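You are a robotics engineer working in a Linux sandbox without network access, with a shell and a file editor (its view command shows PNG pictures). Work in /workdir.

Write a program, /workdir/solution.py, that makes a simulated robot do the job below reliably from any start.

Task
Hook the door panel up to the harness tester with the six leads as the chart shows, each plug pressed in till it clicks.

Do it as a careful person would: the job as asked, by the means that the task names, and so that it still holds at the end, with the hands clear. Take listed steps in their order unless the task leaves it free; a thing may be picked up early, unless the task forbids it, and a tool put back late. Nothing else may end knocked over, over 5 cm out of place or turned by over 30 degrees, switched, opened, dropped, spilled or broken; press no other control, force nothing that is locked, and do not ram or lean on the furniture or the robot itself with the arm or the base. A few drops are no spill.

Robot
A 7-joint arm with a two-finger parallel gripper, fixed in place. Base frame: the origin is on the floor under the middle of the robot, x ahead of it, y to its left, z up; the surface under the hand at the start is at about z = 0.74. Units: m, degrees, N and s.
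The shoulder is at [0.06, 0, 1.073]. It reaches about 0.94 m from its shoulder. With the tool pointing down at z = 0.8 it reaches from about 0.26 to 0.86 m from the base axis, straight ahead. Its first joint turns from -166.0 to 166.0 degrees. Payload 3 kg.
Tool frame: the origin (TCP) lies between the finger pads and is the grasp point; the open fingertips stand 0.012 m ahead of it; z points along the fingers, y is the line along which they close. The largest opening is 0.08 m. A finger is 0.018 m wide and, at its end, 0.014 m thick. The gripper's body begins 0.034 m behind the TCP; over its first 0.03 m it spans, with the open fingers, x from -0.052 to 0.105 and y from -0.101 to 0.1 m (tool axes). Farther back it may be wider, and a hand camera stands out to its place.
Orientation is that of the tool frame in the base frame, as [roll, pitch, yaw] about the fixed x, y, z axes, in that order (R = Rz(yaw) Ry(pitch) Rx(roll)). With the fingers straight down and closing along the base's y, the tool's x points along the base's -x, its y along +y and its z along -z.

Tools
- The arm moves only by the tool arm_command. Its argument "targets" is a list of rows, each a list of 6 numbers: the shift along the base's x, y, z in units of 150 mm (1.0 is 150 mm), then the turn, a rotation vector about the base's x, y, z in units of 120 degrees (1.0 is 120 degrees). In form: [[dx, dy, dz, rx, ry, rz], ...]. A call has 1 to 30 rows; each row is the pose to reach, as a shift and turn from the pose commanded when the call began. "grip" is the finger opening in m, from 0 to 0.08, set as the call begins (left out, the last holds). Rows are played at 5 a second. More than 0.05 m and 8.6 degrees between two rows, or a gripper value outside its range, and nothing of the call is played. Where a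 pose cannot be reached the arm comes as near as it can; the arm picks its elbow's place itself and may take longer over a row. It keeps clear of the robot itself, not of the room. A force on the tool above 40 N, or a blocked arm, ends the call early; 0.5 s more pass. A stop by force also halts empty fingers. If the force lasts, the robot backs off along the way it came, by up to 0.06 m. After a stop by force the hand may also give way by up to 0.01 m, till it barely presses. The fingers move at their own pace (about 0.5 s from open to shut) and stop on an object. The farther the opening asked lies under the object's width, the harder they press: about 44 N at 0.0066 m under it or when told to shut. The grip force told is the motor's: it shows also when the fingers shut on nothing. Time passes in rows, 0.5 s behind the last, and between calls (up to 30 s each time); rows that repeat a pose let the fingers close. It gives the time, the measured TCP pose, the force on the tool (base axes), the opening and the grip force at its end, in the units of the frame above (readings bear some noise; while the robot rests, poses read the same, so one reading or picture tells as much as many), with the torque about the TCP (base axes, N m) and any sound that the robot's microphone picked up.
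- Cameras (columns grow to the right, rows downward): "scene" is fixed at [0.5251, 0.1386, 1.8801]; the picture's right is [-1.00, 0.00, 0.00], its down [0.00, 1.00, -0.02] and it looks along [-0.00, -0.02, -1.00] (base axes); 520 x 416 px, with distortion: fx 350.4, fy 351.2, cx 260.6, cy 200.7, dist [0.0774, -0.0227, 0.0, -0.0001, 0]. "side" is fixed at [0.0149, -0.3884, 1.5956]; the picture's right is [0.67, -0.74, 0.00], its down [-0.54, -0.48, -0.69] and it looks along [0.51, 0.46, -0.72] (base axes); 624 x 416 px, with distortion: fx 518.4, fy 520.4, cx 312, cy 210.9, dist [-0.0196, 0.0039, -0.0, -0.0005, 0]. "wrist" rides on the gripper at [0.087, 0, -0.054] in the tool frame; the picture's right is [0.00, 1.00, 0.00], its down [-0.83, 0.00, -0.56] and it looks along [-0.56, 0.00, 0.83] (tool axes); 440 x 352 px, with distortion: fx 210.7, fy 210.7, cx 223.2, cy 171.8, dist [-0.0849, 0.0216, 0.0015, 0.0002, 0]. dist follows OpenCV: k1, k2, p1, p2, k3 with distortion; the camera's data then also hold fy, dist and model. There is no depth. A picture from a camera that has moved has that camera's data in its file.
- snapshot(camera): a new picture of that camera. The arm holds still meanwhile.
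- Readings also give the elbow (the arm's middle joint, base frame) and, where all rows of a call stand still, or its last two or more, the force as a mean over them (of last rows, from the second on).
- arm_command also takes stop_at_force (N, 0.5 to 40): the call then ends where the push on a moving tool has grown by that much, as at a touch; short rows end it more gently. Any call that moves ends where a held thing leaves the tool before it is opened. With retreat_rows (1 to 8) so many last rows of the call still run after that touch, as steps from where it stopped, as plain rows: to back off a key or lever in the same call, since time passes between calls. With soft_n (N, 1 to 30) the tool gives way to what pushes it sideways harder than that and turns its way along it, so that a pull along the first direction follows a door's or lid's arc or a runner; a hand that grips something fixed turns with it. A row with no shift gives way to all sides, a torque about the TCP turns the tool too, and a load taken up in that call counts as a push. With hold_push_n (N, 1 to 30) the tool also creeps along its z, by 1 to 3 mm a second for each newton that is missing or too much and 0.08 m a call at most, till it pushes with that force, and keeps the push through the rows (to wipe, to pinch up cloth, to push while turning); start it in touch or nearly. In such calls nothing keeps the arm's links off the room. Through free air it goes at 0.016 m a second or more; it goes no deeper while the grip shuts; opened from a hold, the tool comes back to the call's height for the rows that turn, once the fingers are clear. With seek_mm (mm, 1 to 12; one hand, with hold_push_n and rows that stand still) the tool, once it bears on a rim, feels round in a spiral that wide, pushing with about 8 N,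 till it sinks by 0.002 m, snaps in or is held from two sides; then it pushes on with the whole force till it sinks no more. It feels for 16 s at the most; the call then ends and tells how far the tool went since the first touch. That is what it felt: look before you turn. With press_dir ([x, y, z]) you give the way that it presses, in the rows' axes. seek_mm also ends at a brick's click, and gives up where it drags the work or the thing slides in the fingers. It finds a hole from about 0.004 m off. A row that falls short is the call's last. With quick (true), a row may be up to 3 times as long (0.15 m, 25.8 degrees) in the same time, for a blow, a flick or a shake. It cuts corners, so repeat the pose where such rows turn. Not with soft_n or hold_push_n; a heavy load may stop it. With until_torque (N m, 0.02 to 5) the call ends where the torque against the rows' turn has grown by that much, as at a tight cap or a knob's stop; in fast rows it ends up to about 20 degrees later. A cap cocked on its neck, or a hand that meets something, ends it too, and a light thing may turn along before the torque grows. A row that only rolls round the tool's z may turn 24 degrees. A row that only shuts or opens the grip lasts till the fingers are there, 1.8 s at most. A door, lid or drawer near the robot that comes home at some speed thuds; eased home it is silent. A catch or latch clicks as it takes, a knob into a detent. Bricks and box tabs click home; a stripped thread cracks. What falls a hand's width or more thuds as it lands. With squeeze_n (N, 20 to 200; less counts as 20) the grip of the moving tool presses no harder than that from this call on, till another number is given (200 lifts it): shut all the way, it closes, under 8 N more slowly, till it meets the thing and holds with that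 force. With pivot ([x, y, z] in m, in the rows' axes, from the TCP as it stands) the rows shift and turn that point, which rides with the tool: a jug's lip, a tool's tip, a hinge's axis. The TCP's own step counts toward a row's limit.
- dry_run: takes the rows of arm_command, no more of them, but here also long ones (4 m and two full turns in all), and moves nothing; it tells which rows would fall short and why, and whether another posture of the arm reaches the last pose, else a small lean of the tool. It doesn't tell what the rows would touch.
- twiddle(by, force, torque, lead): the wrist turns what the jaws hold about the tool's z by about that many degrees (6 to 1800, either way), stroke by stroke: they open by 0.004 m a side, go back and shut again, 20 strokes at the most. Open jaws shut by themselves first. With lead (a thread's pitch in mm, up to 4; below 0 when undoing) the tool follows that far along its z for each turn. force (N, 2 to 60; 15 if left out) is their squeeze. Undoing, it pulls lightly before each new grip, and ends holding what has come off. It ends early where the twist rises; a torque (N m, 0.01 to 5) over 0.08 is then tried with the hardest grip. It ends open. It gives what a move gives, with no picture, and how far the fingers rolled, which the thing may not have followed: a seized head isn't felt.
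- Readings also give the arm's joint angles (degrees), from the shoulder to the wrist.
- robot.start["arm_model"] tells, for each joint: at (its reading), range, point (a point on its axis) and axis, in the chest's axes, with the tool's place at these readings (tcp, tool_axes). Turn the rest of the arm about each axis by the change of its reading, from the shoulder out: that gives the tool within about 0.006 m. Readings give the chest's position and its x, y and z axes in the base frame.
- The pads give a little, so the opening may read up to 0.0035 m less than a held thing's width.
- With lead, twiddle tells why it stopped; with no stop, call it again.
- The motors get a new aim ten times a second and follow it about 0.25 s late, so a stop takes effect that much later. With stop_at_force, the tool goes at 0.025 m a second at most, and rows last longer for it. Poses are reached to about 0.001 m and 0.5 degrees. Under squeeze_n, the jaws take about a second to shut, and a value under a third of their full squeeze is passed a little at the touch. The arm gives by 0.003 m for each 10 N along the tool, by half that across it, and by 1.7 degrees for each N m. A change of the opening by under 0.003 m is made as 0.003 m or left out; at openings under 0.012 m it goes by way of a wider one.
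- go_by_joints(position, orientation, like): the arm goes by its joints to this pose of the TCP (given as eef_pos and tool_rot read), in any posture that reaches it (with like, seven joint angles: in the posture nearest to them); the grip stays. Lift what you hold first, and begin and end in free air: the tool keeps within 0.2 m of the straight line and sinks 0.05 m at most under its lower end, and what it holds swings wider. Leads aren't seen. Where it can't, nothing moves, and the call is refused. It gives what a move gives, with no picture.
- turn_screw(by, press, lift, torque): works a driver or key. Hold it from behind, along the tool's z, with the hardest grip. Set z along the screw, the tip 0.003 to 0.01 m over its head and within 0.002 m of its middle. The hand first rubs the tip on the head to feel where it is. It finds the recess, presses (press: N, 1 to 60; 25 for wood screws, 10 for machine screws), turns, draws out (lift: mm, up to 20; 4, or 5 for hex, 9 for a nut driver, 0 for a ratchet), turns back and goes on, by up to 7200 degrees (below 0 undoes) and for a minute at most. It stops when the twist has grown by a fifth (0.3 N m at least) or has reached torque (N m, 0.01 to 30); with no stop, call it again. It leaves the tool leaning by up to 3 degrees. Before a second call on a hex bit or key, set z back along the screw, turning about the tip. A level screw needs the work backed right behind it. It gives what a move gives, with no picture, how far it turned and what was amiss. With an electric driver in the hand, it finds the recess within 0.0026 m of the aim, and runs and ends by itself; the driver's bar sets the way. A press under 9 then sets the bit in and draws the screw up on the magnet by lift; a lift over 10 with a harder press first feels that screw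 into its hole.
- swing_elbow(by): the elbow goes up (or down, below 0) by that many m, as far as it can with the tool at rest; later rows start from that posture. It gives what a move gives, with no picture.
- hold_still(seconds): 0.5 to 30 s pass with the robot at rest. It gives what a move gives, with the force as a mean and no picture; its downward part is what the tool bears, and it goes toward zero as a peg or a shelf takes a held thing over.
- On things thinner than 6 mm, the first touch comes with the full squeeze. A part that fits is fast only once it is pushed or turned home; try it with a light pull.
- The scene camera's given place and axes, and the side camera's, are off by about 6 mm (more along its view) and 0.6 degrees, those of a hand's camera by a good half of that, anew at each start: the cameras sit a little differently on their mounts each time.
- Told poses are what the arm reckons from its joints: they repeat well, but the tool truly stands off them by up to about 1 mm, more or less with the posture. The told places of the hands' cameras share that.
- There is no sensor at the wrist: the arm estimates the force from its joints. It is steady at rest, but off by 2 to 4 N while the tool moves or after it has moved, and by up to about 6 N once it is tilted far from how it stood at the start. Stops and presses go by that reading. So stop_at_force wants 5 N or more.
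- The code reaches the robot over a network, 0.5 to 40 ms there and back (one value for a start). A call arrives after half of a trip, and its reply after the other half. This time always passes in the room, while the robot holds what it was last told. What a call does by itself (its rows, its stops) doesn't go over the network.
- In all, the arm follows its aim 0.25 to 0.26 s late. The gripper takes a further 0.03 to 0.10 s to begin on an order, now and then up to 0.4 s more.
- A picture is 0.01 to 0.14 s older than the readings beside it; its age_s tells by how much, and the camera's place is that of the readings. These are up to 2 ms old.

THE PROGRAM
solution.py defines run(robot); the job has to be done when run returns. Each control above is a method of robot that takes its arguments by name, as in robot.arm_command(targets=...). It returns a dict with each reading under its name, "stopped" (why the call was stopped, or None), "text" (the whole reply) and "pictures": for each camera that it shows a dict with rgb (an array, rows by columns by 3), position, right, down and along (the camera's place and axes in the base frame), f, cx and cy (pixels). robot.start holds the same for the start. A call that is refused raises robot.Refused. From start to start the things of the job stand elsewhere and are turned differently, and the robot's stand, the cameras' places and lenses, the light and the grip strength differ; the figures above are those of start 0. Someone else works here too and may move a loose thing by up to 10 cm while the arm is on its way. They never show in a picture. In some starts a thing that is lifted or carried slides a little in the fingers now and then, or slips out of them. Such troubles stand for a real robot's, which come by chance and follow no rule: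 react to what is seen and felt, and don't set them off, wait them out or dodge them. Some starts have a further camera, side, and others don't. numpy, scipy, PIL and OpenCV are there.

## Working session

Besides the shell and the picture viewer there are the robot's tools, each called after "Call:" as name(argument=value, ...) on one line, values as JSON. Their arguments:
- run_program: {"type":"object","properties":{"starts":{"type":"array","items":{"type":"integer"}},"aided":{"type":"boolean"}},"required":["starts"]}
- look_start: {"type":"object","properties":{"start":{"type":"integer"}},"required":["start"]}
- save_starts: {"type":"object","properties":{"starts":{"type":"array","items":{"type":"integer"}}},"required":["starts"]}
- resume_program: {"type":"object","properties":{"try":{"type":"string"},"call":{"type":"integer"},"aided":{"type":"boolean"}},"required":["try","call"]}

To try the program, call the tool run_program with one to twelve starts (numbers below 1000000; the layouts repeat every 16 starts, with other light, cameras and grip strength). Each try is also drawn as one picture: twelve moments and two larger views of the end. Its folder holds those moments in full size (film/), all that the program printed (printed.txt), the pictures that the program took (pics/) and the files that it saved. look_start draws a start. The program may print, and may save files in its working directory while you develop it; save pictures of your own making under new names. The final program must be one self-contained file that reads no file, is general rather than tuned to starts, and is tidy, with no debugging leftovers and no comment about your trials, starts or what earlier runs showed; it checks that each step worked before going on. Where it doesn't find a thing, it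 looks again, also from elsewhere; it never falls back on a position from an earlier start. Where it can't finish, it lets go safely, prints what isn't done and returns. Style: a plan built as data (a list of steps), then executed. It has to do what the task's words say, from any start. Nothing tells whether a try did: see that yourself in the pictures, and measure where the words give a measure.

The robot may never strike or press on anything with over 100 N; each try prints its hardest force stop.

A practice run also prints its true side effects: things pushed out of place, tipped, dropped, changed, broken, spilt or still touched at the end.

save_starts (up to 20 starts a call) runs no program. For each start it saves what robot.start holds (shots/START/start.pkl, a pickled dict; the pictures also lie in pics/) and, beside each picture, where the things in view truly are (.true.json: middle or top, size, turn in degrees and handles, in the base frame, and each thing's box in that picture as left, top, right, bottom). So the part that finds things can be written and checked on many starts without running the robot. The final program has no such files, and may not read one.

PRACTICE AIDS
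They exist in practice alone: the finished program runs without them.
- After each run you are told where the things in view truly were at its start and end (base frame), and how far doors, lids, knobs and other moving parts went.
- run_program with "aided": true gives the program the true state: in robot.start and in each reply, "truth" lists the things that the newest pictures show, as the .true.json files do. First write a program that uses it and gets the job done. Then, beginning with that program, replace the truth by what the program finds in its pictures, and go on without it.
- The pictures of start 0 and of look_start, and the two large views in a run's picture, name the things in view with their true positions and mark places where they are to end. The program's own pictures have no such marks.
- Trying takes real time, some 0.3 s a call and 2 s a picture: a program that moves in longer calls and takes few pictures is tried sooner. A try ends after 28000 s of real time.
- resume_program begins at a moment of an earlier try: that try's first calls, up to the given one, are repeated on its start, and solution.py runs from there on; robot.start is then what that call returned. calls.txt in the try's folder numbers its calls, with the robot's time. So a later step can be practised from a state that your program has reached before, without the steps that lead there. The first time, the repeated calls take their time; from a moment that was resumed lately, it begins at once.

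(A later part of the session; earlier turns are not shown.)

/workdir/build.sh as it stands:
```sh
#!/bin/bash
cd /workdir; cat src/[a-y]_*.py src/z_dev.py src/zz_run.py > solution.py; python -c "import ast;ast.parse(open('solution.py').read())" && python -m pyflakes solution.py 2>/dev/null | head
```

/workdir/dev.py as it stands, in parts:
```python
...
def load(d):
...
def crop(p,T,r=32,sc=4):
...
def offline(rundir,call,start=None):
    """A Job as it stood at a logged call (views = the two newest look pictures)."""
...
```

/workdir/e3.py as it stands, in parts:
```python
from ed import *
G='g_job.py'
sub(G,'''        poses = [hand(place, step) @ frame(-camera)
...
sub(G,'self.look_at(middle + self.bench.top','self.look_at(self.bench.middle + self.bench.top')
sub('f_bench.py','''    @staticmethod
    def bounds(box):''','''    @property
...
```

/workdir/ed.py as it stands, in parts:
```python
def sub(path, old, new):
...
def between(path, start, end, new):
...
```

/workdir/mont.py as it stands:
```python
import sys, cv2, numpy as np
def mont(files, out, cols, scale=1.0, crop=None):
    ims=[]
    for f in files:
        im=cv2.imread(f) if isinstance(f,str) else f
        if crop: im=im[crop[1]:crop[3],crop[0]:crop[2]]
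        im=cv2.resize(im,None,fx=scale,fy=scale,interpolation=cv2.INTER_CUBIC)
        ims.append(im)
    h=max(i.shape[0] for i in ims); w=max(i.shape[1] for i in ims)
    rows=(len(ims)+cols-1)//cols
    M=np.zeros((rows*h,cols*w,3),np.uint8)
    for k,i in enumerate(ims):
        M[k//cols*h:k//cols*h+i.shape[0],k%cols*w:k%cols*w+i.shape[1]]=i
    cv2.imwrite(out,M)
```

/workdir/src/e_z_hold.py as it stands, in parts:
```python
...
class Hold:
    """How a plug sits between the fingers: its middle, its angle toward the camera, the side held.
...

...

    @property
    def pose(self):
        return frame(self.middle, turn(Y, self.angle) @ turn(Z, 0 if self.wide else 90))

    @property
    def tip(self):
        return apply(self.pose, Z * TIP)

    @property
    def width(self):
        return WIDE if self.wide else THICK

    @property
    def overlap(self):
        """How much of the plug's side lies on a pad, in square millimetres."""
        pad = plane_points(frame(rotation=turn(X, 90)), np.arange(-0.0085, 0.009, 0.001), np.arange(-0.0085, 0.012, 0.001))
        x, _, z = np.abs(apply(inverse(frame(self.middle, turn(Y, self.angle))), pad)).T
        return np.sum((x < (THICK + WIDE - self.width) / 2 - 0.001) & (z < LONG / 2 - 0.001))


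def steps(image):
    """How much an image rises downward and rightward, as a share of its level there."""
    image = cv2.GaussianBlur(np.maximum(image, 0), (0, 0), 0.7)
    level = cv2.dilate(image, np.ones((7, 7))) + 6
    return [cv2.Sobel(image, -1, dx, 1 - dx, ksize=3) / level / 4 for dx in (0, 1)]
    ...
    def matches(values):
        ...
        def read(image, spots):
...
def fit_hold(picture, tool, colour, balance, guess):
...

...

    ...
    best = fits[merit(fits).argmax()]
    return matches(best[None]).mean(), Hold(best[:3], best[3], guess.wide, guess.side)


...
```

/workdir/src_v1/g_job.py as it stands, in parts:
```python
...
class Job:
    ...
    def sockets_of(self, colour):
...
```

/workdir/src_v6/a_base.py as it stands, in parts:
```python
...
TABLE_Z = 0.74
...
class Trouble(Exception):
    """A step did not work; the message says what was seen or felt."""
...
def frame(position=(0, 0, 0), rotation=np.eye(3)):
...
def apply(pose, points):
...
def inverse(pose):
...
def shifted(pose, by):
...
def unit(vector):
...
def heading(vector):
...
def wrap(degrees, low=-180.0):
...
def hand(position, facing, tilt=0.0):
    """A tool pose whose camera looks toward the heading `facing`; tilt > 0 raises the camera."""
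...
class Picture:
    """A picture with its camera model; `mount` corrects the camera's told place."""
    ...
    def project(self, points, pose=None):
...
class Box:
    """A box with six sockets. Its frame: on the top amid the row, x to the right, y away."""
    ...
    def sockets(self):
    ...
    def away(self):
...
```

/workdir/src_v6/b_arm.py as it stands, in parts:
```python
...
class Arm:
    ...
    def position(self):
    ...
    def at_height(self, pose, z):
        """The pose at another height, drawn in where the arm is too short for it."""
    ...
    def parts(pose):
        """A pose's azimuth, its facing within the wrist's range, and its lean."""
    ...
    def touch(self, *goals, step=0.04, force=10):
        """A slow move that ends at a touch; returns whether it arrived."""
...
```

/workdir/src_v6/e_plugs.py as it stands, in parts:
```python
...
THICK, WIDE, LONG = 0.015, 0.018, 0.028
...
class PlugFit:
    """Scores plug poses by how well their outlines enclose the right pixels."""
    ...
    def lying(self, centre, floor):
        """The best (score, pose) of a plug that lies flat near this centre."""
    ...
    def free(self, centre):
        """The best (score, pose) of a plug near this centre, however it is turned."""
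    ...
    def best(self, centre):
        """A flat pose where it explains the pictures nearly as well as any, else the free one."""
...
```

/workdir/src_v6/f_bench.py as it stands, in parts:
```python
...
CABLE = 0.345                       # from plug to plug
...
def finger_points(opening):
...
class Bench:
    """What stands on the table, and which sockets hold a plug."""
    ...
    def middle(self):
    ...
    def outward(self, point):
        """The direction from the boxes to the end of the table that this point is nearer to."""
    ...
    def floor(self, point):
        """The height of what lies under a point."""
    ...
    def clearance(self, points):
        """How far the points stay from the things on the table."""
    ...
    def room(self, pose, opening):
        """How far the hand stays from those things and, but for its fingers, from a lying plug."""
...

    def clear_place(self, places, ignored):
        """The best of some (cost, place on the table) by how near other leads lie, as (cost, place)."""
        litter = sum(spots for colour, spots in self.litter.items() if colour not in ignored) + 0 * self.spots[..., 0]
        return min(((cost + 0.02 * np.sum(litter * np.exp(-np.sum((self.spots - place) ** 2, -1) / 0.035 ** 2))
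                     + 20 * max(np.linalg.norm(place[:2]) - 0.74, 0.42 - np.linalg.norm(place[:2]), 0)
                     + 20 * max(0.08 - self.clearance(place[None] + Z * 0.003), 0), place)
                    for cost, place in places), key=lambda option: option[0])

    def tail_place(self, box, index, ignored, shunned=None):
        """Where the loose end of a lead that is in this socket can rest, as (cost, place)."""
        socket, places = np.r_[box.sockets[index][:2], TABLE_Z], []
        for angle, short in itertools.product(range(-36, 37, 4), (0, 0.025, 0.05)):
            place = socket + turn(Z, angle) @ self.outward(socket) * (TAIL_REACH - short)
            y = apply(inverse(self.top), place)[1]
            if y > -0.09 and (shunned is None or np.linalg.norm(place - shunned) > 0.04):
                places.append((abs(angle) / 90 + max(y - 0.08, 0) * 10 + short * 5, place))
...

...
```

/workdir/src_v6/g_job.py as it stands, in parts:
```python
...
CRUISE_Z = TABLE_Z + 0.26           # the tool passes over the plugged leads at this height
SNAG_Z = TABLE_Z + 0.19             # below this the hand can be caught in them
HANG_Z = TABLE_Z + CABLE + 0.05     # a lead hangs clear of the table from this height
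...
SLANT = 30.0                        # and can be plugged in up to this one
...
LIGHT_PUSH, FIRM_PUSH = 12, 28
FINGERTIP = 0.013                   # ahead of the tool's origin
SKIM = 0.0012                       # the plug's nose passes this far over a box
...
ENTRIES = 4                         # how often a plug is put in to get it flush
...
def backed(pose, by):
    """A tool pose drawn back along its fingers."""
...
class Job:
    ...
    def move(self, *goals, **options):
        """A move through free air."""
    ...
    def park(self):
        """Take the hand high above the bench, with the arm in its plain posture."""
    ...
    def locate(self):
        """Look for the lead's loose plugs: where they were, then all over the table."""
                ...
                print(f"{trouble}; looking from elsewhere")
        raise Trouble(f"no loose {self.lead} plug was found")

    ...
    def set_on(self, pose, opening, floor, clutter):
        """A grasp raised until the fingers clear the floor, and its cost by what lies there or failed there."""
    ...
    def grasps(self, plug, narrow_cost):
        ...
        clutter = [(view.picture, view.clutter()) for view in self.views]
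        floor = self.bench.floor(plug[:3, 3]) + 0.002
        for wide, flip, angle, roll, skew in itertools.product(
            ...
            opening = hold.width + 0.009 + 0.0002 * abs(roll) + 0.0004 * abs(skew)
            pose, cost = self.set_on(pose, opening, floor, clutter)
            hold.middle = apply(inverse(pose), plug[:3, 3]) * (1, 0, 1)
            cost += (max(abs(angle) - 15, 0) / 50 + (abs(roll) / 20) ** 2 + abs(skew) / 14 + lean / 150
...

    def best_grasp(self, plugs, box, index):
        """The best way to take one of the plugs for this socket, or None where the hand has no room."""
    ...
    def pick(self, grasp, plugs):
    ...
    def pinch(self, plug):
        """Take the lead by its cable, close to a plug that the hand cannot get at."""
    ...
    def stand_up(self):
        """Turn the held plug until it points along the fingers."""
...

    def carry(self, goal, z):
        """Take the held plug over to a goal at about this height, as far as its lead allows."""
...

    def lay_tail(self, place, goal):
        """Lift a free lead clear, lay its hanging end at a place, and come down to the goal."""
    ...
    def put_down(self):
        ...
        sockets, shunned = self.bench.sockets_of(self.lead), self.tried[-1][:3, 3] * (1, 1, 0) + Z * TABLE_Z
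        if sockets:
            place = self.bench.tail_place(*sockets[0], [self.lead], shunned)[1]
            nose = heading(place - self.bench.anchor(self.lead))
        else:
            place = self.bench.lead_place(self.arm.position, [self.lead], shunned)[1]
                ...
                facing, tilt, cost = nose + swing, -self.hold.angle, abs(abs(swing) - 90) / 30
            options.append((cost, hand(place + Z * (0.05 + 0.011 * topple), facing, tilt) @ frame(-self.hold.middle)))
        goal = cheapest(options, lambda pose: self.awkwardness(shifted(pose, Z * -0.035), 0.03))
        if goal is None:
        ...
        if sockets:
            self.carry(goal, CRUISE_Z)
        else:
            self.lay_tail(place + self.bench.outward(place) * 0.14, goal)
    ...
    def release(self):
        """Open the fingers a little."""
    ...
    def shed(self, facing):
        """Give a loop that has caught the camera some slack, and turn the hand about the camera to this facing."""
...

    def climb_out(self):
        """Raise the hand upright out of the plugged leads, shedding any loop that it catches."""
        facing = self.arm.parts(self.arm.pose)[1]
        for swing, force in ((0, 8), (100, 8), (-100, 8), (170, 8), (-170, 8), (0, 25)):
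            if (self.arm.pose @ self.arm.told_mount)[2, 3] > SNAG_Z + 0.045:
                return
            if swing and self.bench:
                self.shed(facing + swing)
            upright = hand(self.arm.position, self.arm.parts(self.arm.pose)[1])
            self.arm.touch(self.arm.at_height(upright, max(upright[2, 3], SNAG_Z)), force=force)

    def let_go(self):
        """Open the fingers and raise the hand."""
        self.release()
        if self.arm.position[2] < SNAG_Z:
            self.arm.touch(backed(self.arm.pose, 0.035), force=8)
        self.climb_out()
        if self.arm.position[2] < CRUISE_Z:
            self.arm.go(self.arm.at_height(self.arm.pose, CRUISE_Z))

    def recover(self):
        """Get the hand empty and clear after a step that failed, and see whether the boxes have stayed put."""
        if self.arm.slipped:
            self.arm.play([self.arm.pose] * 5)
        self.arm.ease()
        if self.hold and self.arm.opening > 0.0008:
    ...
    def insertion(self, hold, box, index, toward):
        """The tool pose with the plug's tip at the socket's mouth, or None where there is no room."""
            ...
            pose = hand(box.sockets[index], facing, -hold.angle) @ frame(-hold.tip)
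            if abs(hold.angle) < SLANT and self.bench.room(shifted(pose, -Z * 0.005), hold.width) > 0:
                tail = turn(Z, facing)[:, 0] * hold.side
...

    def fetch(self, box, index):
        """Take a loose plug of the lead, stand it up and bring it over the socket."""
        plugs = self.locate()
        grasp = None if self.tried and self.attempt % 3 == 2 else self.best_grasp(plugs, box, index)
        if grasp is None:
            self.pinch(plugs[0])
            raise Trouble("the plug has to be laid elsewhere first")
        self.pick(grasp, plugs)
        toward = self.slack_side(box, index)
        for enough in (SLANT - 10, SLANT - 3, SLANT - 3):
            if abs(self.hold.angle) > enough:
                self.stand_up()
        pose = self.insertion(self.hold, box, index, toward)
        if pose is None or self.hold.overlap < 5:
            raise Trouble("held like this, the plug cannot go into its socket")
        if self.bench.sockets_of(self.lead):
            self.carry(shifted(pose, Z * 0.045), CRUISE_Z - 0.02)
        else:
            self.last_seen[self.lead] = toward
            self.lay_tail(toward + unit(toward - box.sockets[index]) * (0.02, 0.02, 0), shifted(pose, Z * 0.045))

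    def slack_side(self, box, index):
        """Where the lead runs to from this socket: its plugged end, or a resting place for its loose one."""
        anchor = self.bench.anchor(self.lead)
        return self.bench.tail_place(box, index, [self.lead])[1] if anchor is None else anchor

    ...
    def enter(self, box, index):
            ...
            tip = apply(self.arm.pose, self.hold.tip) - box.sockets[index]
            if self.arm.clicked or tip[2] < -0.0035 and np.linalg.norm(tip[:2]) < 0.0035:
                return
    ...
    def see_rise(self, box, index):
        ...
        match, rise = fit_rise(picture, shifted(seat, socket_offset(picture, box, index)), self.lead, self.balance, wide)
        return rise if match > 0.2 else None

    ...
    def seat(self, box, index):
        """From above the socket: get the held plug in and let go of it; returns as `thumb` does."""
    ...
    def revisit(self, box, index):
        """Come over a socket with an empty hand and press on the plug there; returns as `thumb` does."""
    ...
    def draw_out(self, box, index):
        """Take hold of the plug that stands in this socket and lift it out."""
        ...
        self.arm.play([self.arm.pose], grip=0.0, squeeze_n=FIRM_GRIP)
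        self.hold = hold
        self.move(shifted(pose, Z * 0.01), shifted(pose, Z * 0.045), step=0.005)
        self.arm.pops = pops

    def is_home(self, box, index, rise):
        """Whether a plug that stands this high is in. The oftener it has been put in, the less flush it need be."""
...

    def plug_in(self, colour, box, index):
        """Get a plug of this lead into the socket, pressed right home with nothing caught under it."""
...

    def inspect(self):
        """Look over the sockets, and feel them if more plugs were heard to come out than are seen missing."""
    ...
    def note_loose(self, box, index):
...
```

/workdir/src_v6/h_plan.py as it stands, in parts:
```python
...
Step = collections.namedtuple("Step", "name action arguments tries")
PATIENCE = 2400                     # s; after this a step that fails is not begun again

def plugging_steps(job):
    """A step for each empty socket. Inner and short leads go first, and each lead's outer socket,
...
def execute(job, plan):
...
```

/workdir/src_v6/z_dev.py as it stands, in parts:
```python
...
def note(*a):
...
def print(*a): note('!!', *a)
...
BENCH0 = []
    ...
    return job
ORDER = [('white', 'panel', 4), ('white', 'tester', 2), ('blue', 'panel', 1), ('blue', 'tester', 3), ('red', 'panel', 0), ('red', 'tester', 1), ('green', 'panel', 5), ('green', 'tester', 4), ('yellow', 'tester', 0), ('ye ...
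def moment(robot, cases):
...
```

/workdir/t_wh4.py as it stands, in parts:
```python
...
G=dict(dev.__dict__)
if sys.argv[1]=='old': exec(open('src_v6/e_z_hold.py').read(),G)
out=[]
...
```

```bash
cd /workdir; cat > e1.py <<'E'
from ed import *
G='g_job.py'
sub(G,'FINGERTIP = 0.013 ','FINGERTIP = 0.0127')
sub(G,"return rise if match > 0.2 else None","return rise if match > 0.17 else None")
sub(G,"if self.arm.clicked or tip[2] < -0.0035 and np.linalg.norm(tip[:2]) < 0.0035:","if self.arm.clicked or -0.016 < tip[2] < -0.0035 and np.linalg.norm(tip[:2]) < 0.0035:")
# grasps
sub(G,"floor = self.bench.floor(plug[:3, 3]) + 0.002","floor = self.bench.floor(plug[:3, 3]) + 0.0012")
sub(G,'''            pose, cost = self.set_on(pose, opening, floor, clutter)
            hold.middle =''','''            rise = floor - apply(pose, finger_points(opening))[:, 2].min()
            noseward = np.clip(rise - 0.005 + 0.00025 * abs(roll), 0, 0.006)    # a shallow grip slides back
            pose, cost = self.set_on(shifted(pose, plug[:3, 2] * noseward), opening, floor, clutter)
            hold.middle =''')
sub('e_z_hold.py','''    return matches(best[None]).mean(), Hold(best[:3], best[3], guess.wide, guess.side)''','''    angle = best[3] - 180 * (guess.side < 0 and best[3] > 60)   # its two ends look alike
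    return matches(best[None]).mean(), Hold(best[:3], angle, guess.wide, guess.side)''')
# leash
between(G,'    def carry(self, goal, z):','    def lay_tail','''    @property
    def leash(self):
        """How far the hand may take a lead from its plugged end."""
        return CABLE - 0.085 - abs(self.hold.middle[0])

    def ceiling(self, position):
        """How high the hand may take the held lead at this place."""
        anchor = self.bench.anchor(self.lead)
        if anchor is None:
            return np.inf
        return anchor[2] + np.sqrt(max(self.leash ** 2 - np.linalg.norm((position - anchor)[:2]) ** 2, 0))

    def carry(self, goal, z, **options):
        """Take the held plug over to a goal at about this height, as far as its lead allows."""
        start = self.arm.pose
        for z in (max(z, goal[2, 3]), max(CRUISE_Z, goal[2, 3])):
            across = self.arm.across(start, goal, z, 0.025)
            if min(self.bench.room(pose, WIDE) for pose in across) > 0.01:
                break
        for pose in across:
            pose[2, 3] = min(z, max(self.ceiling(pose[:3, 3]), min(start[2, 3], goal[2, 3])))
        self.move(*across, goal, step=0.03, **options)

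''')
sub(G,'''            options.append((cost, hand(place + Z * (0.05 + 0.011 * topple), facing, tilt) @ frame(-self.hold.middle)))
''','''            pose = hand(place + Z * (0.05 + 0.011 * topple), facing, tilt) @ frame(-self.hold.middle)
            taut = max(np.linalg.norm((pose[:3, 3] - anchor)[:2]) - self.leash, 0) if sockets else 0
            options.append((cost + 100 * taut, pose))
''')
sub(G,'''        if sockets:
            place = self.bench.tail_place(*sockets[0], [self.lead], shunned)[1]
            nose = heading(place - self.bench.anchor(self.lead))
''','''        if sockets:
            anchor, place = self.bench.anchor(self.lead), self.bench.tail_place(*sockets[0], [self.lead], shunned)[1]
            nose = heading(place - anchor)
''')
sub(G,"            self.carry(goal, CRUISE_Z)\n","            self.carry(goal, CRUISE_Z, stop_at_force=10)\n")
between(G,'    def climb_out(self):','    def recover(self):','''    def climb_out(self):
        """Raise the hand upright out of the plugged leads, shedding any loop that it catches."""
        def is_out(force):
            z = min(SNAG_Z, self.ceiling(self.arm.position)) if self.hold else CRUISE_Z
            if self.arm.position[2] < z - 0.01:
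                upright = hand(self.arm.position, self.arm.parts(self.arm.pose)[1])
                self.arm.touch(self.arm.at_height(upright, z), force=force)
            return self.arm.position[2] > z - 0.01

        facing = self.arm.parts(self.arm.pose)[1]
        for swing in (100, -100, 170, -170):
            if is_out(8) or not self.bench:
                return
            self.shed(facing + swing)
        if not is_out(8 if self.hold else 25):
            raise Trouble("the hand is caught in the leads")

    def let_go(self):
        """Open the fingers and raise the hand."""
        self.release()
        if self.arm.position[2] < SNAG_Z:
            self.arm.touch(backed(self.arm.pose, 0.035), force=8)
        self.climb_out()

''')
sub(G,'''        raise Trouble(f"no loose {self.lead} plug was found")''','''        self.last_seen.pop(self.lead, None)
        raise Trouble(f"no loose {self.lead} plug was found")''')
sub(G,"self.bench.room(shifted(pose, -Z * 0.005), hold.width) > 0:","self.bench.room(shifted(pose, -Z * 0.005), hold.width + 0.002) > 0:")
between(G,'    def fetch(self, box, index):','    def slack_side','''    def fetch(self, box, index):
        """Take a loose plug of the lead and stand it up for this socket."""
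        plugs = self.locate()
        grasp = None if self.tried and self.attempt % 3 == 2 else self.best_grasp(plugs, box, index)
        if grasp is None:
            self.pinch(plugs[0])
            raise Trouble("the plug has to be laid elsewhere first")
        self.pick(grasp, plugs)
        for enough in (SLANT - 10, SLANT - 3, SLANT - 3):
            if abs(self.hold.angle) > enough:
                self.stand_up()

    def bring(self, box, index):
        """Bring the held plug over the socket; where the lead's other end is loose, it is laid aside on the way."""
        toward = self.slack_side(box, index)
        pose = self.insertion(self.hold, box, index, toward)
        if pose is None or self.hold.overlap < 5:
            raise Trouble("held like this, the plug cannot go into its socket")
        if self.bench.sockets_of(self.lead):
            self.carry(shifted(pose, Z * 0.045), CRUISE_Z - 0.02)
        else:
            self.last_seen[self.lead] = toward
            self.lay_tail(toward + unit(toward - box.sockets[index]) * (0.02, 0.02, 0), shifted(pose, Z * 0.045))

''')
sub(G,'''        self.hold = hold
        self.move(shifted(pose, Z * 0.01)''','''        self.hold = hold
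        self.bench.seated.pop((box, index), None)
        self.move(shifted(pose, Z * 0.01)''')
between(G,'    def plug_in(self, colour, box, index):','    def inspect(self):','''    def settle(self, box, index, rise):
        """Put a plug that stands this high in again until it is right home, and take the hand away."""
        for _ in range(ENTRIES - 1):
            if rise is not None and not self.is_home(box, index, rise):
                self.draw_out(box, index)
                rise = self.seat(box, index)
        if rise is None or not self.is_home(box, index, rise):
            raise Trouble("the plug has not gone home")
        self.bench.seated[box, index] = self.lead
        self.bench.litter.pop(self.lead, None)
        self.let_go()

    def lay_anew(self, box, index):
        """Lift the lead by its plug in this socket, so as to lay its loose end in the open, and plug it in again."""
        self.arm.clicked, self.tried = True, []
        if self.revisit(box, index) is None:
            self.note_loose(box, index)
            raise Trouble("the lead is no longer plugged in")
        self.draw_out(box, index)
        low = self.arm.pose
        if self.arm.touch(self.arm.at_height(low, HANG_Z), force=8):
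            self.bring(box, index)
        else:
            self.move(low)
        self.settle(box, index, self.seat(box, index))

    def plug_in(self, colour, box, index):
        """Get a plug of this lead into the socket, pressed right home with nothing caught under it."""
        self.lead, rise = colour, None
        self.arm.clicked &= self.attempt > 0
        if self.arm.twisted:
            self.park()
        if (box, index) in self.unsure:
            rise = self.revisit(box, index)
        if rise is None:
            self.unsure.discard((box, index))
            self.let_go()
            if self.bench.sockets_of(colour) and (colour not in self.last_seen or self.attempt == 5):
                self.lay_anew(*self.bench.sockets_of(colour)[0])
            self.fetch(box, index)
            self.bring(box, index)
            rise = self.seat(box, index)
        self.settle(box, index, rise)

''')
sub('h_plan.py','PATIENCE = 2400 ','PATIENCE = 3600 ')
E
python e1.py; cat show.py; for a in "40 126 140" "46 58 92" "44 176 186" "50 152 168" "50 1157 1166"; do set -- $a; echo "# $a"; python mvs.py 050_start$1 $2 $3 | grep come_round; done
```

```text
# usage: show.py rundir from_call to_call [cols scale]   -> v/show.png
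from dev import *
d=glob.glob('runs/'+sys.argv[1])[0]; a,b=int(sys.argv[2]),int(sys.argv[3])
cols=int(sys.argv[4]) if len(sys.argv)>4 else 4; sc=float(sys.argv[5]) if len(sys.argv)>5 else 1.0
only=sys.argv[6] if len(sys.argv)>6 else None
D=pickle.load(open(d+'/log.pkl','rb')); L=D['log']; ims=[]
for i,e in enumerate(L):
    if e['kind']!='pic' or not a<=e['n']<=b: continue
    if only and not any(o in ' '.join(e['stack']+[e['cam']]) for o in only.split(',')): continue
    p=Picture(e['pic'],D['corr'] if e['cam']=='wrist' else np.eye(4))
    im=cv2.resize(p.rgb[...,::-1].astype(np.uint8),None,fx=sc,fy=sc,interpolation=cv2.INTER_CUBIC)
    for f in L[i+1:i+6]:
        if f['kind']=='hold' and f['n']==e['n']: draw(im,p,e['pose']@Hold(*f['hold']).pose,sc)
        if f['kind']=='plugs' and f['n']-e['n']<=2:
            for T in f['plugs']: draw(im,p,T,sc)
    cv2.putText(im,'%d %s'%(e['n'],' '.join(s for s in e['stack'] if s not in('snap','view','run'))[-40:]),(3,12),0,0.45,(0,255,255),1); ims.append(im)
mont(ims,'v/show.png',cols,1); print(len(ims))
# 40 126 140
129 pick/come_round        [-268  -11   39] face   18 lean  0 F [ 0 -1  0] op 33.0 t 265  
130 come_round/touch       [-269  -11   28] face   18 lean  0 F [ 0 -1  0] op 33.0 t 266 stopped in row 1: the force on the tool  
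131 pick/come_round        [-239   -2   39] face   18 lean  0 F [ 0  0 -1] op 33.0 t 267  
132 come_round/touch       [-239   -1   24] face   18 lean  0 F [ 0 -1  2] op 32.6 t 269 stopped in row 1: the force on the tool  
# 46 58 92
62 pick/come_round        [275  23  39] face -148 lean  0 F [ 0 -2  0] op 26.7 t 124  
63 come_round/touch       [275  23  27] face -148 lean  0 F [-2 -2  6] op 26.7 t 125 stopped in row 1: the force on the tool  
64 pick/come_round        [250   6  38] face -147 lean  0 F [ 0 -1  0] op 26.7 t 127  
65 come_round/touch       [250   7  23] face -147 lean  0 F [-2 -1 -1] op 26.7 t 128 stopped in row 1: the force on the tool  
66 pick/come_round        [300  38  38] face -148 lean  0 F [0 0 0] op 26.7 t 130  
67 come_round/touch       [300  39  27] face -148 lean  0 F [ 1 -1  0] op 26.6 t 132 stopped in row 1: the force on the tool  
83 pick/come_round        [270  26  46] face -145 lean 16 F [ 0 -1  0] op 29.7 t 163  
84 come_round/touch       [276  26  25] face -145 lean 16 F [0 1 8] op 29.8 t 164  
85 pick/come_round        [294  42  41] face -145 lean 15 F [ 1 -1 -2] op 29.7 t 166  
86 come_round/touch       [297  42  32] face -145 lean 15 F [ 1 -2  0] op 29.5 t 167 stopped in row 1: the force on the tool  
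# 44 176 186
180 pick/come_round        [-297    0   37] face   18 lean 40 F [ 2 -1  2] op 26.7 t 346  
181 come_round/touch       [-302   -2   30] face   19 lean 40 F [1 0 5] op 27.1 t 348 stopped in row 1: the force on the tool  
182 pick/come_round        [-268    9   36] face   18 lean 40 F [0 1 1] op 26.7 t 349  
183 come_round/touch       [-275    6   26] face   18 lean 40 F [ 0 -1  3] op 27.1 t 350 stopped in row 1: the force on the tool  
184 pick/come_round        [-325  -10   36] face   18 lean 40 F [-1  1  0] op 26.7 t 352  
185 come_round/touch       [-339  -14   18] face   19 lean 40 F [-3  0  5] op 26.4 t 354  
186 come_round/touch       [-318   -7   18] face   20 lean 41 F [3 7 5] op 27.1 t 356  
# 50 152 168
161 pick/come_round        [283  24  38] face   -5 lean 30 F [-1 -2 -2] op 27.2 t 328  
162 come_round/touch       [278  25  29] face   -5 lean 30 F [-4 -1  1] op 26.9 t 329 stopped in row 1: the force on the tool  
163 pick/come_round        [313  21  39] face   -6 lean 30 F [ 0 -2 -2] op 27.2 t 330  
164 come_round/touch       [308  21  28] face   -6 lean 30 F [ 0 -1 -2] op 27.2 t 332 stopped in row 1: the force on the tool  
165 pick/come_round        [254  26  38] face   -5 lean 30 F [-1 -2 -3] op 27.2 t 334  
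166 come_round/touch       [242  28  18] face   -5 lean 30 F [ 0 -2  0] op 27.2 t 335  
167 come_round/touch       [245  27  18] face   -5 lean 31 F [-2 -2  2] op 27.2 t 337 stopped in row 1: the force on the tool  
# 50 1157 1166
1162 pick/come_round        [321  54  39] face    1 lean 30 F [-1 -2 -2] op 26.9 t 2312  
1163 come_round/touch       [313  54  22] face    2 lean 30 F [-2 -1 -2] op 26.9 t 2313 stopped in row 1: the force on the tool  
1164 pick/come_round        [290  53  39] face    1 lean 30 F [-1 -1 -2] op 26.9 t 2315  
1165 come_round/touch       [286  54  29] face    1 lean 30 F [-1  1  0] op 26.9 t 2316 stopped in row 1: the force on the tool  
```

```bash
cd /workdir; cat > t_cr.py <<'E'
from dev import *
ims=[]
for s,n in ((40,128),(40,145),(46,61),(46,82),(44,179),(50,160),(50,1161),(48,313),(48,421),(43,76),(42,577),(47,275)):
    D=pickle.load(open('runs/050_start%d/log.pkl'%s,'rb')); L=D['log']
    e=min([e for e in L if e['kind']=='pic' and 'pick' in e['stack']],key=lambda e:abs(e['n']-n))
    g=[x for x in L if x['kind']=='plugs' and x['n']<e['n']][-1]
    p=Picture(e['pic'],D['corr']); im=crop(p,g['chosen'],r=75,sc=2.4)
    u,v=np.rint(p.project(g['chosen'][:3,3])).astype(int)
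    for q in p.project(apply(g['pose'],finger_points(e['opening']))):
        cv2.circle(im,tuple(np.rint((q-(u-75,v-75))*2.4).astype(int)),1,(255,0,255),-1)
    cv2.putText(im,'%d %d'%(s,e['n']),(3,14),0,0.5,(0,255,255)); ims.append(im)
cv2.imwrite('v/show.png',np.vstack([np.hstack(ims[i:i+4]) for i in (0,4,8)]))
E
python t_cr.py
```

```text
(no output)
```

View /workdir/v/show.png

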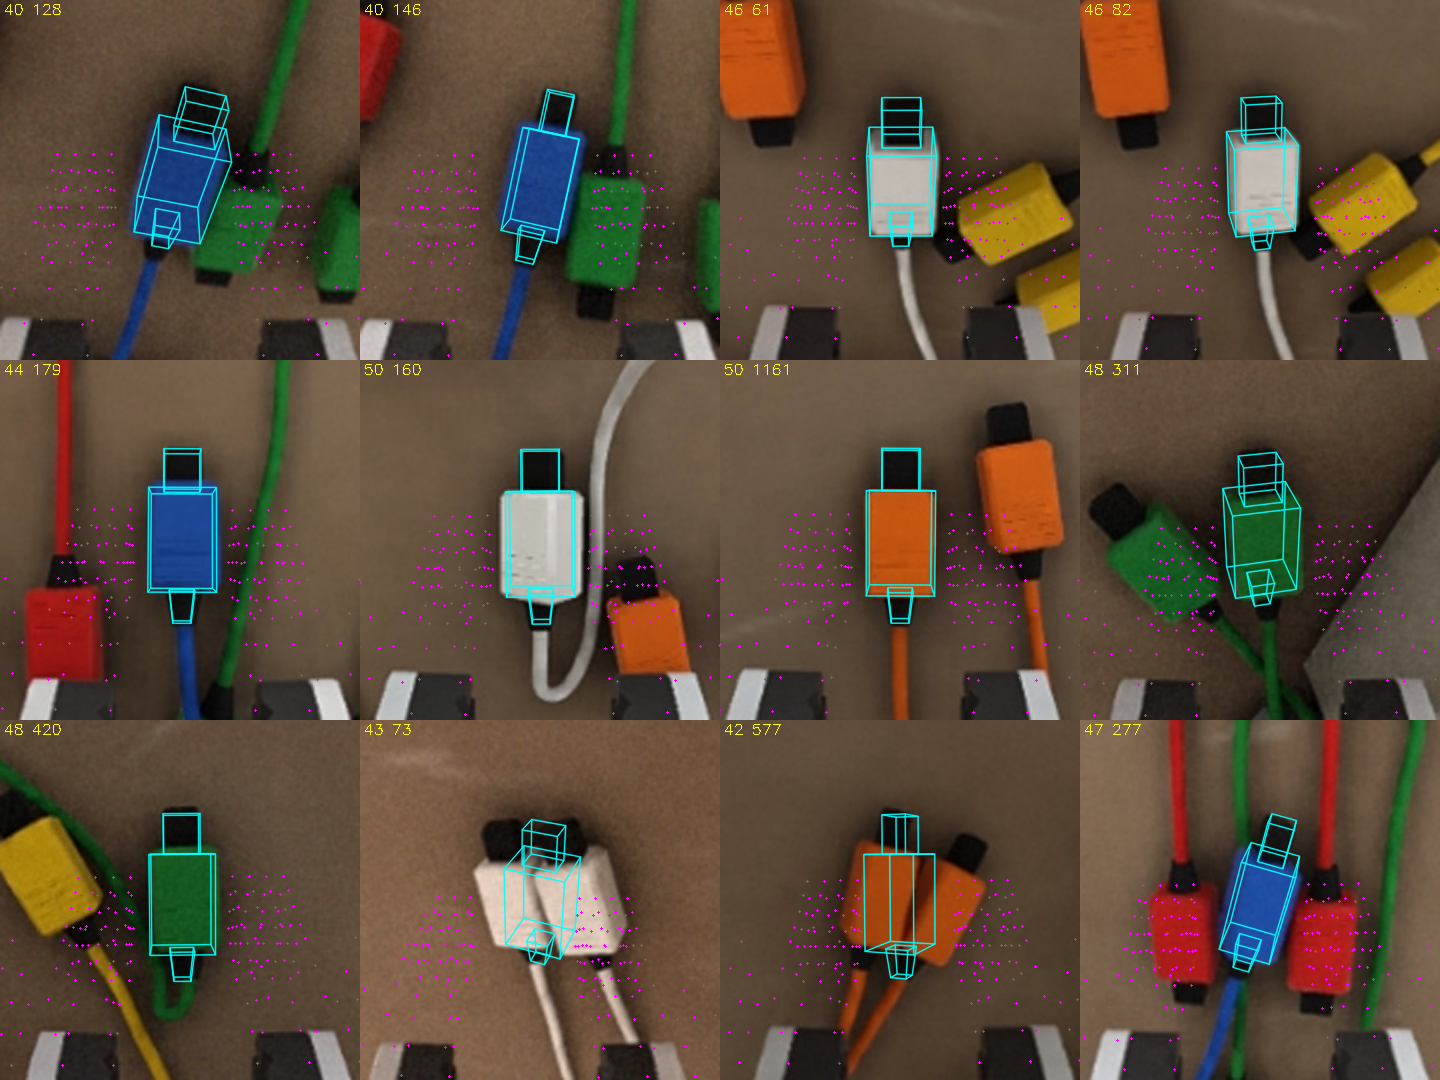

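```bash
cd /workdir; cat > t_tail.py <<'E'
from dev import *
R=[]
for d in sorted(glob.glob('runs/050_start*')):
    D=pickle.load(open(d+'/log.pkl','rb')); L=D['log']
    B=Bench(Box('tester',*D['bench'][0]),Box('panel',*D['bench'][1]),D['bench'][2]); T=inverse(B.top); seen=set()
    for i,e in enumerate(L):
        if e['kind']=='state' and e['tag'] not in seen:
            seen.add(e['tag']); c=e['tag'][0]
            if list(e['seated'].values()).count(c)!=1: continue
            g=[x for x in L[i:] if x['kind']=='plugs']
            if not g: continue
            g=g[0]; plan=apply(T,e['last_seen'][c]); act=apply(T,g['plugs'][0][:3,3]); sx=np.sign(plan[0])
            q=[x for x in L if x['kind']=='pic' and x['n']<=g['n']][-1]
            oth=[apply(T,u['centre']) for u in q['truth'] or [] if u['name'].endswith('plug') and not u['name'].startswith(c) and u['centre'][2]<0.77]
            dp=min([np.linalg.norm((o-plan)[:2]) for o in oth]+[0.2]); da=min([np.linalg.norm((o-act)[:2]) for o in oth]+[0.2])
            R.append((c,d[-2:],plan,act,sx,dp,da,wrap(heading(T[:3,:3]@g['plugs'][0][:3,2])-(0 if sx>0 else 180))))
for c in ('white','blue','red','green','yellow','orange'):
    r=[x for x in R if x[0]==c]; E=np.array([(x[3]-x[2])*(x[4],1,1) for x in r])*1000
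    print(c,'err out,y: med',np.round(np.median(E,0)[:2]),'sd',np.round(E.std(0)[:2]))
    for x in r: print('   ',x[1],'plan',np.round(x[2][:2]*1000),'act',np.round(x[3][:2]*1000),'nose %4.0f'%x[7],'nearest other: to plan %.0f to act %.0f'%(x[5]*1000,x[6]*1000))
E
python t_tail.py
```

```text
white err out,y: med [-29.  -9.] sd [17.  8.]
    40 plan [314.  83.] act [291.  80.] nose   34 nearest other: to plan 106 to act 84
    41 plan [327. -33.] act [304. -39.] nose   15 nearest other: to plan 69 to act 55
    42 plan [314.  80.] act [268.  74.] nose   44 nearest other: to plan 53 to act 26
    43 plan [314. -90.] act [ 288. -110.] nose    1 nearest other: to plan 92 to act 78
    44 plan [328.  16.] act [296.  -6.] nose   28 nearest other: to plan 68 to act 59
    45 plan [314.  87.] act [308.  76.] nose  -11 nearest other: to plan 77 to act 67
    46 plan [327.  33.] act [280.  27.] nose   32 nearest other: to plan 54 to act 31
    47 plan [324. -48.] act [273. -38.] nose   16 nearest other: to plan 97 to act 63
    48 plan [308.  94.] act [272.  87.] nose   42 nearest other: to plan 59 to act 58
    49 plan [328. -12.] act [324. -26.] nose   16 nearest other: to plan 48 to act 38
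    50 plan [329.   0.] act [321. -12.] nose   28 nearest other: to plan 66 to act 72
    51 plan [278. -10.] act [223. -26.] nose    9 nearest other: to plan 51 to act 42
blue err out,y: med [-12.  -9.] sd [21. 26.]
    40 plan [-328.  -17.] act [-275.  -11.] nose    4 nearest other: to plan 70 to act 22
    41 plan [-329.   -1.] act [-323.   17.] nose  -25 nearest other: to plan 71 to act 65
    42 plan [-278.   17.] act [-250.   -3.] nose   21 nearest other: to plan 45 to act 66
    43 plan [-314.  -78.] act [-281.  -82.] nose   -5 nearest other: to plan 45 to act 68
    44 plan [-329.    1.] act [-318.   -8.] nose   19 nearest other: to plan 58 to act 44
    45 plan [-328.  -20.] act [-259.  -31.] nose   23 nearest other: to plan 67 to act 21
    46 plan [-328.   18.] act [-296.   20.] nose    9 nearest other: to plan 78 to act 45
    47 plan [-327.   31.] act [-320.  -59.] nose  -10 nearest other: to plan 75 to act 25
    48 plan [-267.   72.] act [-256.   82.] nose    8 nearest other: to plan 53 to act 65
    49 plan [-314.  -88.] act [-314.  -98.] nose   40 nearest other: to plan 62 to act 67
    50 plan [-329.  -18.] act [-317.  -31.] nose   25 nearest other: to plan 78 to act 74
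    51 plan [-314.   79.] act [-317.   67.] nose    3 nearest other: to plan 78 to act 73
red err out,y: med [-32. -15.] sd [26. 21.]
    40 plan [-376.   68.] act [-305.   93.] nose  -39 nearest other: to plan 114 to act 60
    41 plan [-385.   -1.] act [-347.    8.] nose  -31 nearest other: to plan 127 to act 88
    42 plan [-382.  -28.] act [-373.  -50.] nose   -4 nearest other: to plan 94 to act 105
    43 plan [-385.   10.] act [-382.  -23.] nose   -9 nearest other: to plan 100 to act 116
    44 plan [-375.  -66.] act [-365.  -79.] nose    3 nearest other: to plan 161 to act 161
    45 plan [-385.   -5.] act [-325.  -40.] nose  -11 nearest other: to plan 96 to act 56
    46 plan [-385.    1.] act [-359.  -43.] nose   -5 nearest other: to plan 136 to act 125
    47 plan [-383.   29.] act [-348.   13.] nose  -24 nearest other: to plan 166 to act 128
    48 plan [-370.  -74.] act [-279.  -65.] nose   11 nearest other: to plan 192 to act 142
    49 plan [-375.  -75.] act [-315.  -63.] nose  -13 nearest other: to plan 200 to act 173
    50 plan [-385.   -1.] act [-356.    0.] nose  -21 nearest other: to plan 128 to act 99
    51 plan [-382.  -40.] act [-355.  -71.] nose   -9 nearest other: to plan 122 to act 108
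green err out,y: med [-32.   3.] sd [57. 14.]
    40 plan [384. -18.] act [327.  11.] nose   11 nearest other: to plan 115 to act 95
    41 plan [383. -33.] act [296. -30.] nose   25 nearest other: to plan 120 to act 44
    42 plan [370.  78.] act [327.  53.] nose   21 nearest other: to plan 111 to act 63
    43 plan [346. -85.] act [ 275. -103.] nose  -20 nearest other: to plan 122 to act 63
    44 plan [370. -86.] act [351. -82.] nose   -1 nearest other: to plan 116 to act 98
    45 plan [375.  72.] act [360.  76.] nose   32 nearest other: to plan 132 to act 118
    46 plan [384.  16.] act [379.  19.] nose   19 nearest other: to plan 105 to act 101
    47 plan [380. -46.] act [355. -53.] nose    5 nearest other: to plan 147 to act 122
    48 plan [363.  90.] act [328.  73.] nose  136 nearest other: to plan 83 to act 47
    49 plan [379. -43.] act [381. -37.] nose    4 nearest other: to plan 95 to act 96
    50 plan [383.  30.] act [165.  41.] nose -158 nearest other: to plan 90 to act 128
    51 plan [371. -78.] act [343. -87.] nose   -1 nearest other: to plan 103 to act 75
yellow err out,y: med [-46. -13.] sd [21. 19.]
    40 plan [-380.   80.] act [-325.   64.] nose  -22 nearest other: to plan 200 to act 200
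    41 plan [-381.   69.] act [-347.   87.] nose  -20 nearest other: to plan 200 to act 200
    42 plan [-387.   18.] act [-333.   11.] nose   -4 nearest other: to plan 200 to act 200
    43 plan [-373.   79.] act [-319.   50.] nose  -15 nearest other: to plan 200 to act 200
    44 plan [-356.   -4.] act [-345.    3.] nose   -0 nearest other: to plan 200 to act 200
    45 plan [-368.   34.] act [-291.    5.] nose   -3 nearest other: to plan 200 to act 200
    46 plan [-398.   23.] act [-330.   18.] nose  -14 nearest other: to plan 200 to act 200
    47 plan [-406.   82.] act [-382.   87.] nose  -14 nearest other: to plan 200 to act 200
    48 plan [-372.   18.] act [-346.  -17.] nose   -6 nearest other: to plan 200 to act 200
    49 plan [-365.    4.] act [-327.   -6.] nose    8 nearest other: to plan 200 to act 200
    50 plan [-394.   71.] act [-369.   29.] nose   -2 nearest other: to plan 200 to act 200
    51 plan [-399.   74.] act [-322.   32.] nose   -2 nearest other: to plan 200 to act 200
orange err out,y: med [-12.  -2.] sd [19. 18.]
    40 plan [389.  82.] act [370.  70.] nose    7 nearest other: to plan 200 to act 200
    41 plan [386.  84.] act [372.  82.] nose   13 nearest other: to plan 200 to act 200
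    42 plan [365.  80.] act [319. 111.] nose  -27 nearest other: to plan 200 to act 200
    43 plan [349. -29.] act [376. -24.] nose  -23 nearest other: to plan 200 to act 200
    44 plan [394.  32.] act [390.  15.] nose   -1 nearest other: to plan 200 to act 200
    45 plan [392.  74.] act [384.  72.] nose   13 nearest other: to plan 200 to act 200
    46 plan [362.  76.] act [364.  88.] nose   13 nearest other: to plan 200 to act 200
    47 plan [363.  72.] act [346.  71.] nose   21 nearest other: to plan 200 to act 200
    48 plan [385.  71.] act [376.  67.] nose   -2 nearest other: to plan 200 to act 196
    49 plan [373.  70.] act [370.  75.] nose   11 nearest other: to plan 200 to act 200
    50 plan [374.  71.] act [350.  69.] nose -162 nearest other: to plan 200 to act 200
    51 plan [363.  44.] act [322.  97.] nose   31 nearest other: to plan 200 to act 200
```

```bash
cd /workdir; cat > t_flat.py <<'E'
from dev import *
import dev
adj=pickle.load(open('v/adj.pkl','rb')); out=[]
_load=pickle.load
for d in sorted(glob.glob('runs/050_start*'))[int(sys.argv[1])::2]:
    D=_load(open(d+'/log.pkl','rb')); D['corr']=adj[d][0]; L=D['log']
    pickle.load=lambda f: D if 'log.pkl' in f.name else _load(f)
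    for g in [x for x in L if x['kind']=='plugs']:
        job,_=offline(d[5:],g['n'])
        if job.lead=='blue': continue
        q=[x for x in L if x['kind']=='pic' and x['n']<=g['n']][-1]
        tr=[u for u in q['truth'] or [] if u['name']==job.lead+' plug']
        fit=PlugFit(job.views,job.lead)
        for P in g['plugs']:
            fr=fit.free(P[:3,3]); fl=fit.lying(fr[1][:3,3],TABLE_Z)
            def err(T):
                c=apply(T,Z*0.005); u=min(tr,key=lambda u:np.linalg.norm(c-u['centre'])); return np.linalg.norm(c-u['centre'])*1000,u
            if not tr: continue
            (e1,u),(e2,_)=err(fr[1]),err(fl[1])
            out.append((d[-2:],g['n'],job.lead,fr[0],fl[0],(fr[1][2,3]-0.74)*1000,e1,e2,(u['centre'][2]-0.74)*1000,u.get('tilt')))
    pickle.load=_load
pickle.dump(out,open('v/flat%s.pkl'%sys.argv[1],'wb'))
E
(python t_flat.py 0 &) ; time python t_flat.py 1; sleep 20; python - <<'E'
import pickle,numpy as np
o=pickle.load(open('/workdir/v/flat0.pkl','rb'))+pickle.load(open('/workdir/v/flat1.pkl','rb'))
same=[x for x in o if x[5]<18 and x[4]>x[3]-0.05]
print(len(o),len(same),'flat score pct',np.percentile([x[4] for x in same],[1,5,25,50,95]).round(2),'err',np.percentile([x[7] for x in same],[50,90,99]).round(1))
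for x in o:
    if x not in same or x[7]>3.5: print('%s %4d %-6s free %.2f flat %.2f z %.0f | err free %.1f flat %.1f | true z %.0f tilt %s'%x)
E
```

```text
243 213 flat score pct [0.55 0.67 0.82 0.89 1.02] err [1.6 2.7 8.2]
40  369 green  free 1.05 flat 0.99 z 11 | err free 9.7 flat 1.6 | true z 7 tilt 90
40  401 green  free 0.77 flat 0.72 z 11 | err free 6.7 flat 5.0 | true z 7 tilt 90
40  439 green  free 0.82 flat 0.82 z 9 | err free 2.1 flat 3.6 | true z 11 tilt 85
40  543 orange free 0.99 flat 0.92 z 10 | err free 3.3 flat 1.3 | true z 7 tilt 90
42  173 white  free 0.79 flat 0.63 z 17 | err free 1.5 flat 12.5 | true z 20 tilt 112
42  194 white  free 0.58 flat 0.46 z 15 | err free 2.0 flat 8.5 | true z 17 tilt 115
42  575 orange free 0.99 flat 0.87 z 13 | err free 6.1 flat 5.2 | true z 9 tilt 89
42  575 orange free 0.99 flat 0.87 z 13 | err free 6.2 flat 5.3 | true z 9 tilt 89
44   50 white  free 0.47 flat 0.40 z 13 | err free 5.6 flat 0.8 | true z 7 tilt 90
46  430 yellow free 1.01 flat 0.96 z 10 | err free 2.6 flat 0.6 | true z 7 tilt 90
48  226 red    free 0.79 flat 0.73 z 12 | err free 2.4 flat 3.0 | true z 10 tilt 71
48  261 green  free 0.85 flat 0.85 z 12 | err free 12.2 flat 11.0 | true z 9 tilt 76
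48  274 green  free 0.84 flat 0.82 z 12 | err free 2.4 flat 11.3 | true z 9 tilt 76
48  328 green  free 0.68 flat 0.65 z 19 | err free 7.1 flat 1.9 | true z 9 tilt 75
48  550 green  free 1.01 flat 0.94 z 18 | err free 7.7 flat 3.9 | true z 11 tilt 90
48  670 orange free 0.92 flat 0.86 z 12 | err free 5.4 flat 2.8 | true z 8 tilt 87
48  811 green  free 0.73 flat 0.63 z 23 | err free 5.1 flat 23.6 | true z 30 tilt 123
50  158 white  free 0.66 flat 0.58 z 11 | err free 0.9 flat 3.8 | true z 11 tilt 90
50  178 white  free 0.95 flat 0.92 z 10 | err free 1.6 flat 3.5 | true z 11 tilt 90
50  203 white  free 0.90 flat 0.86 z 12 | err free 1.4 flat 5.0 | true z 12 tilt 92
50  226 white  free 0.66 flat 0.73 z 9 | err free 3.3 flat 4.0 | true z 13 tilt 102
50  502 red    free 0.90 flat 0.85 z 14 | err free 2.9 flat 8.2 | true z 17 tilt 102
50  525 red    free 0.90 flat 0.89 z 11 | err free 1.7 flat 5.5 | true z 13 tilt 106
50  775 green  free 0.62 flat 0.44 z 16 | err free 7.2 flat 13.8 | true z 17 tilt 41
50  859 green  free 0.95 flat 0.96 z 13 | err free 6.2 flat 7.7 | true z 11 tilt 90
50  901 green  free 1.02 flat 0.94 z 14 | err free 1.9 flat 8.1 | true z 15 tilt 102
50  928 green  free 1.04 flat 0.95 z 17 | err free 1.8 flat 12.2 | true z 19 tilt 114
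50  962 green  free 1.06 flat 0.97 z 17 | err free 3.5 flat 11.4 | true z 18 tilt 113
50 1047 yellow free 1.09 flat 0.99 z 12 | err free 5.1 flat 2.1 | true z 8 tilt 88
50 1047 yellow free 0.99 flat 0.93 z 11 | err free 3.8 flat 1.0 | true z 7 tilt 90
41  640 yellow free 0.96 flat 0.85 z 11 | err free 3.4 flat 0.5 | true z 7 tilt 90
43   26 white  free 0.50 flat 0.41 z 10 | err free 3.5 flat 0.5 | true z 7 tilt 90
43   71 white  free 0.84 flat 0.86 z 12 | err free 8.9 flat 4.5 | true z 7 tilt 90
43  204 white  free 0.78 flat 0.72 z 13 | err free 1.8 flat 7.9 | true z 15 tilt 101
43  235 white  free 0.87 flat 0.72 z 15 | err free 1.4 flat 5.7 | true z 13 tilt 76
45  244 red    free 0.78 flat 0.60 z 16 | err free 1.2 flat 5.2 | true z 14 tilt 60
47   65 white  free 0.80 flat 0.73 z 11 | err free 1.2 flat 1.6 | true z 9 tilt 80
47  454 red    free 0.97 flat 0.91 z 11 | err free 1.7 flat 3.8 | true z 11 tilt 79
51   76 white  free 0.86 flat 0.71 z 16 | err free 0.7 flat 9.2 | true z 14 tilt 61
51   97 white  free 0.74 flat 0.58 z 17 | err free 0.9 flat 7.2 | true z 14 tilt 60
real	0m28.995s
user	0m28.239s
sys	0m0.456s
```

```bash
cd /workdir; cat > e1.py <<'E'
from ed import *
between('f_bench.py','    def clear_place(self','    def tail_place','''    def clear_place(self, places, ignored):
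        """The best of some (cost, place on the table) by how near other leads lie, as (cost, place).
        A plug that is laid down may be drawn back toward the boxes by its cable."""
        litter = sum(spots for colour, spots in self.litter.items() if colour not in ignored) + 0 * self.spots[..., 0]

        def crowd(place):
            offsets = (self.spots - place + self.outward(place) * 0.025) @ self.top[:3, :2]
            return np.sum(litter * np.exp(-np.sum((offsets / (0.05, 0.033)) ** 2, -1)))

        return min(((cost + 0.02 * crowd(place)
                     + 20 * max(np.linalg.norm(place[:2]) - 0.74, 0.42 - np.linalg.norm(place[:2]), 0)
                     + 20 * max(0.08 - self.clearance(place[None] + Z * 0.003), 0), place)
                    for cost, place in places), key=lambda option: option[0])

''')
s=open('src/z_dev.py').read()
s=s[:s.index('ORDER = [')]+'''wrap_method('lay_anew', lambda job, r, *a: note('  laid anew@%d' % job.robot.n))
wrap_method('shed', lambda job, r, *a: note('  shed@%d' % job.robot.n))
def case(robot, cases):
    for rundir, call, count, prepare in cases:
        clock = [float(l.split()[1]) for l in open('/workdir/runs/%s/calls.txt' % rundir) if l.split()[0] == str(call)][0]
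        if abs(clock - robot.start['clock']) < 0.11: break
    else: raise Exception('no case')
    job = resumed(robot, rundir, call)
    adj = pickle.load(open('/workdir/v/adj.pkl', 'rb')).get('runs/' + rundir)
    if adj:
        job.arm.correction = adj[0]
        for box, place in zip(job.bench.boxes, adj[1]): box.place[2] = place[2]
        BENCH0[:2] = [b.place.copy() for b in job.bench.boxes]
    if prepare: prepare(job)
    execute(job, plugging_steps(job)[:count])
'''
open('src/z_dev.py','w').write(s)
E
python e1.py; cat > src/zz_run.py <<'E'
CASES = [('050_start41', 148, 1, None), ('050_start41', 53, 1, None), ('050_start50', 53, 1, None), ('050_start48', 506, 2, lambda job: None), ('050_start47', 552, 2, None)]
def run(robot): dev_run(robot, lambda r: case(r, CASES))
E
./build.sh; python -c "import solution"; head -3 runs/050_start41/calls.txt
```

```text
1 2.5 s arm_command
2 2.5 s snapshot
3 8.7 s arm_command
```

Call:
resume_program(try="050_start41", call=148, aided=true)

```text
start 41: the program ran to its end; ended at 882 s after 251 calls; force stops 0; side effects: none; picture: runs/051_start41/film.png
truly, at the start (base frame, m): red lead middle [0.312, 0.489, 0.743]; red plug middle [0.296, 0.372, 0.747], turned 113.0 degrees; red plug middle [0.345, 0.389, 0.747], turned -75.0 degrees; green lead middle [0.404, 0.473, 0.743]; green plug middle [0.415, 0.364, 0.747], turned -155.0 degrees; green plug middle [0.454, 0.371, 0.747], turned 8.0 degrees; white lead middle [0.586, 0.43, 0.743]; white plug middle [0.627, 0.325, 0.747], turned -132.0 degrees; white plug middle [0.661, 0.346, 0.747], turned -17.0 degrees; yellow lead middle [0.299, -0.223, 0.743]; yellow plug middle [0.299, -0.111, 0.747], turned -80.0 degrees; yellow plug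 middle [0.338, -0.118, 0.747], turned -138.0 degrees; orange lead middle [0.469, -0.258, 0.743]; orange plug middle [0.423, -0.156, 0.747], turned -56.0 degrees; orange plug middle [0.462, -0.146, 0.747], turned -114.0 degrees; blue lead middle [0.586, -0.276, 0.743]
truly, at the end (base frame, m): red lead middle [0.312, 0.489, 0.743]; red plug middle [0.296, 0.372, 0.747], turned 113.0 degrees; red plug middle [0.345, 0.389, 0.747], turned -75.0 degrees; green lead middle [0.404, 0.473, 0.743]; green plug middle [0.415, 0.364, 0.747], turned -155.0 degrees; green plug middle [0.454, 0.371, 0.747], turned 8.0 degrees; white lead middle [0.499, 0.053, 0.832]; white plug middle [0.428, 0.028, 0.783], turned -2.0 degrees; white plug middle [0.535, 0.135, 0.809], turned 177.0 degrees; yellow lead middle [0.299, -0.223, 0.743]; yellow plug middle [0.299, -0.111, 0.747], turned -80.0 degrees; yellow plug middle [0.338, -0.118, 0.747], turned -172.0 degrees; orange lead middle [0.469, -0.258, 0.743]; orange plug middle [0.423, -0.156, 0.747], turned -56.0 degrees; orange plug middle [0.462, -0.146, 0.747], turned -174.0 degrees; blue lead middle [0.586, -0.276, 0.743]
```

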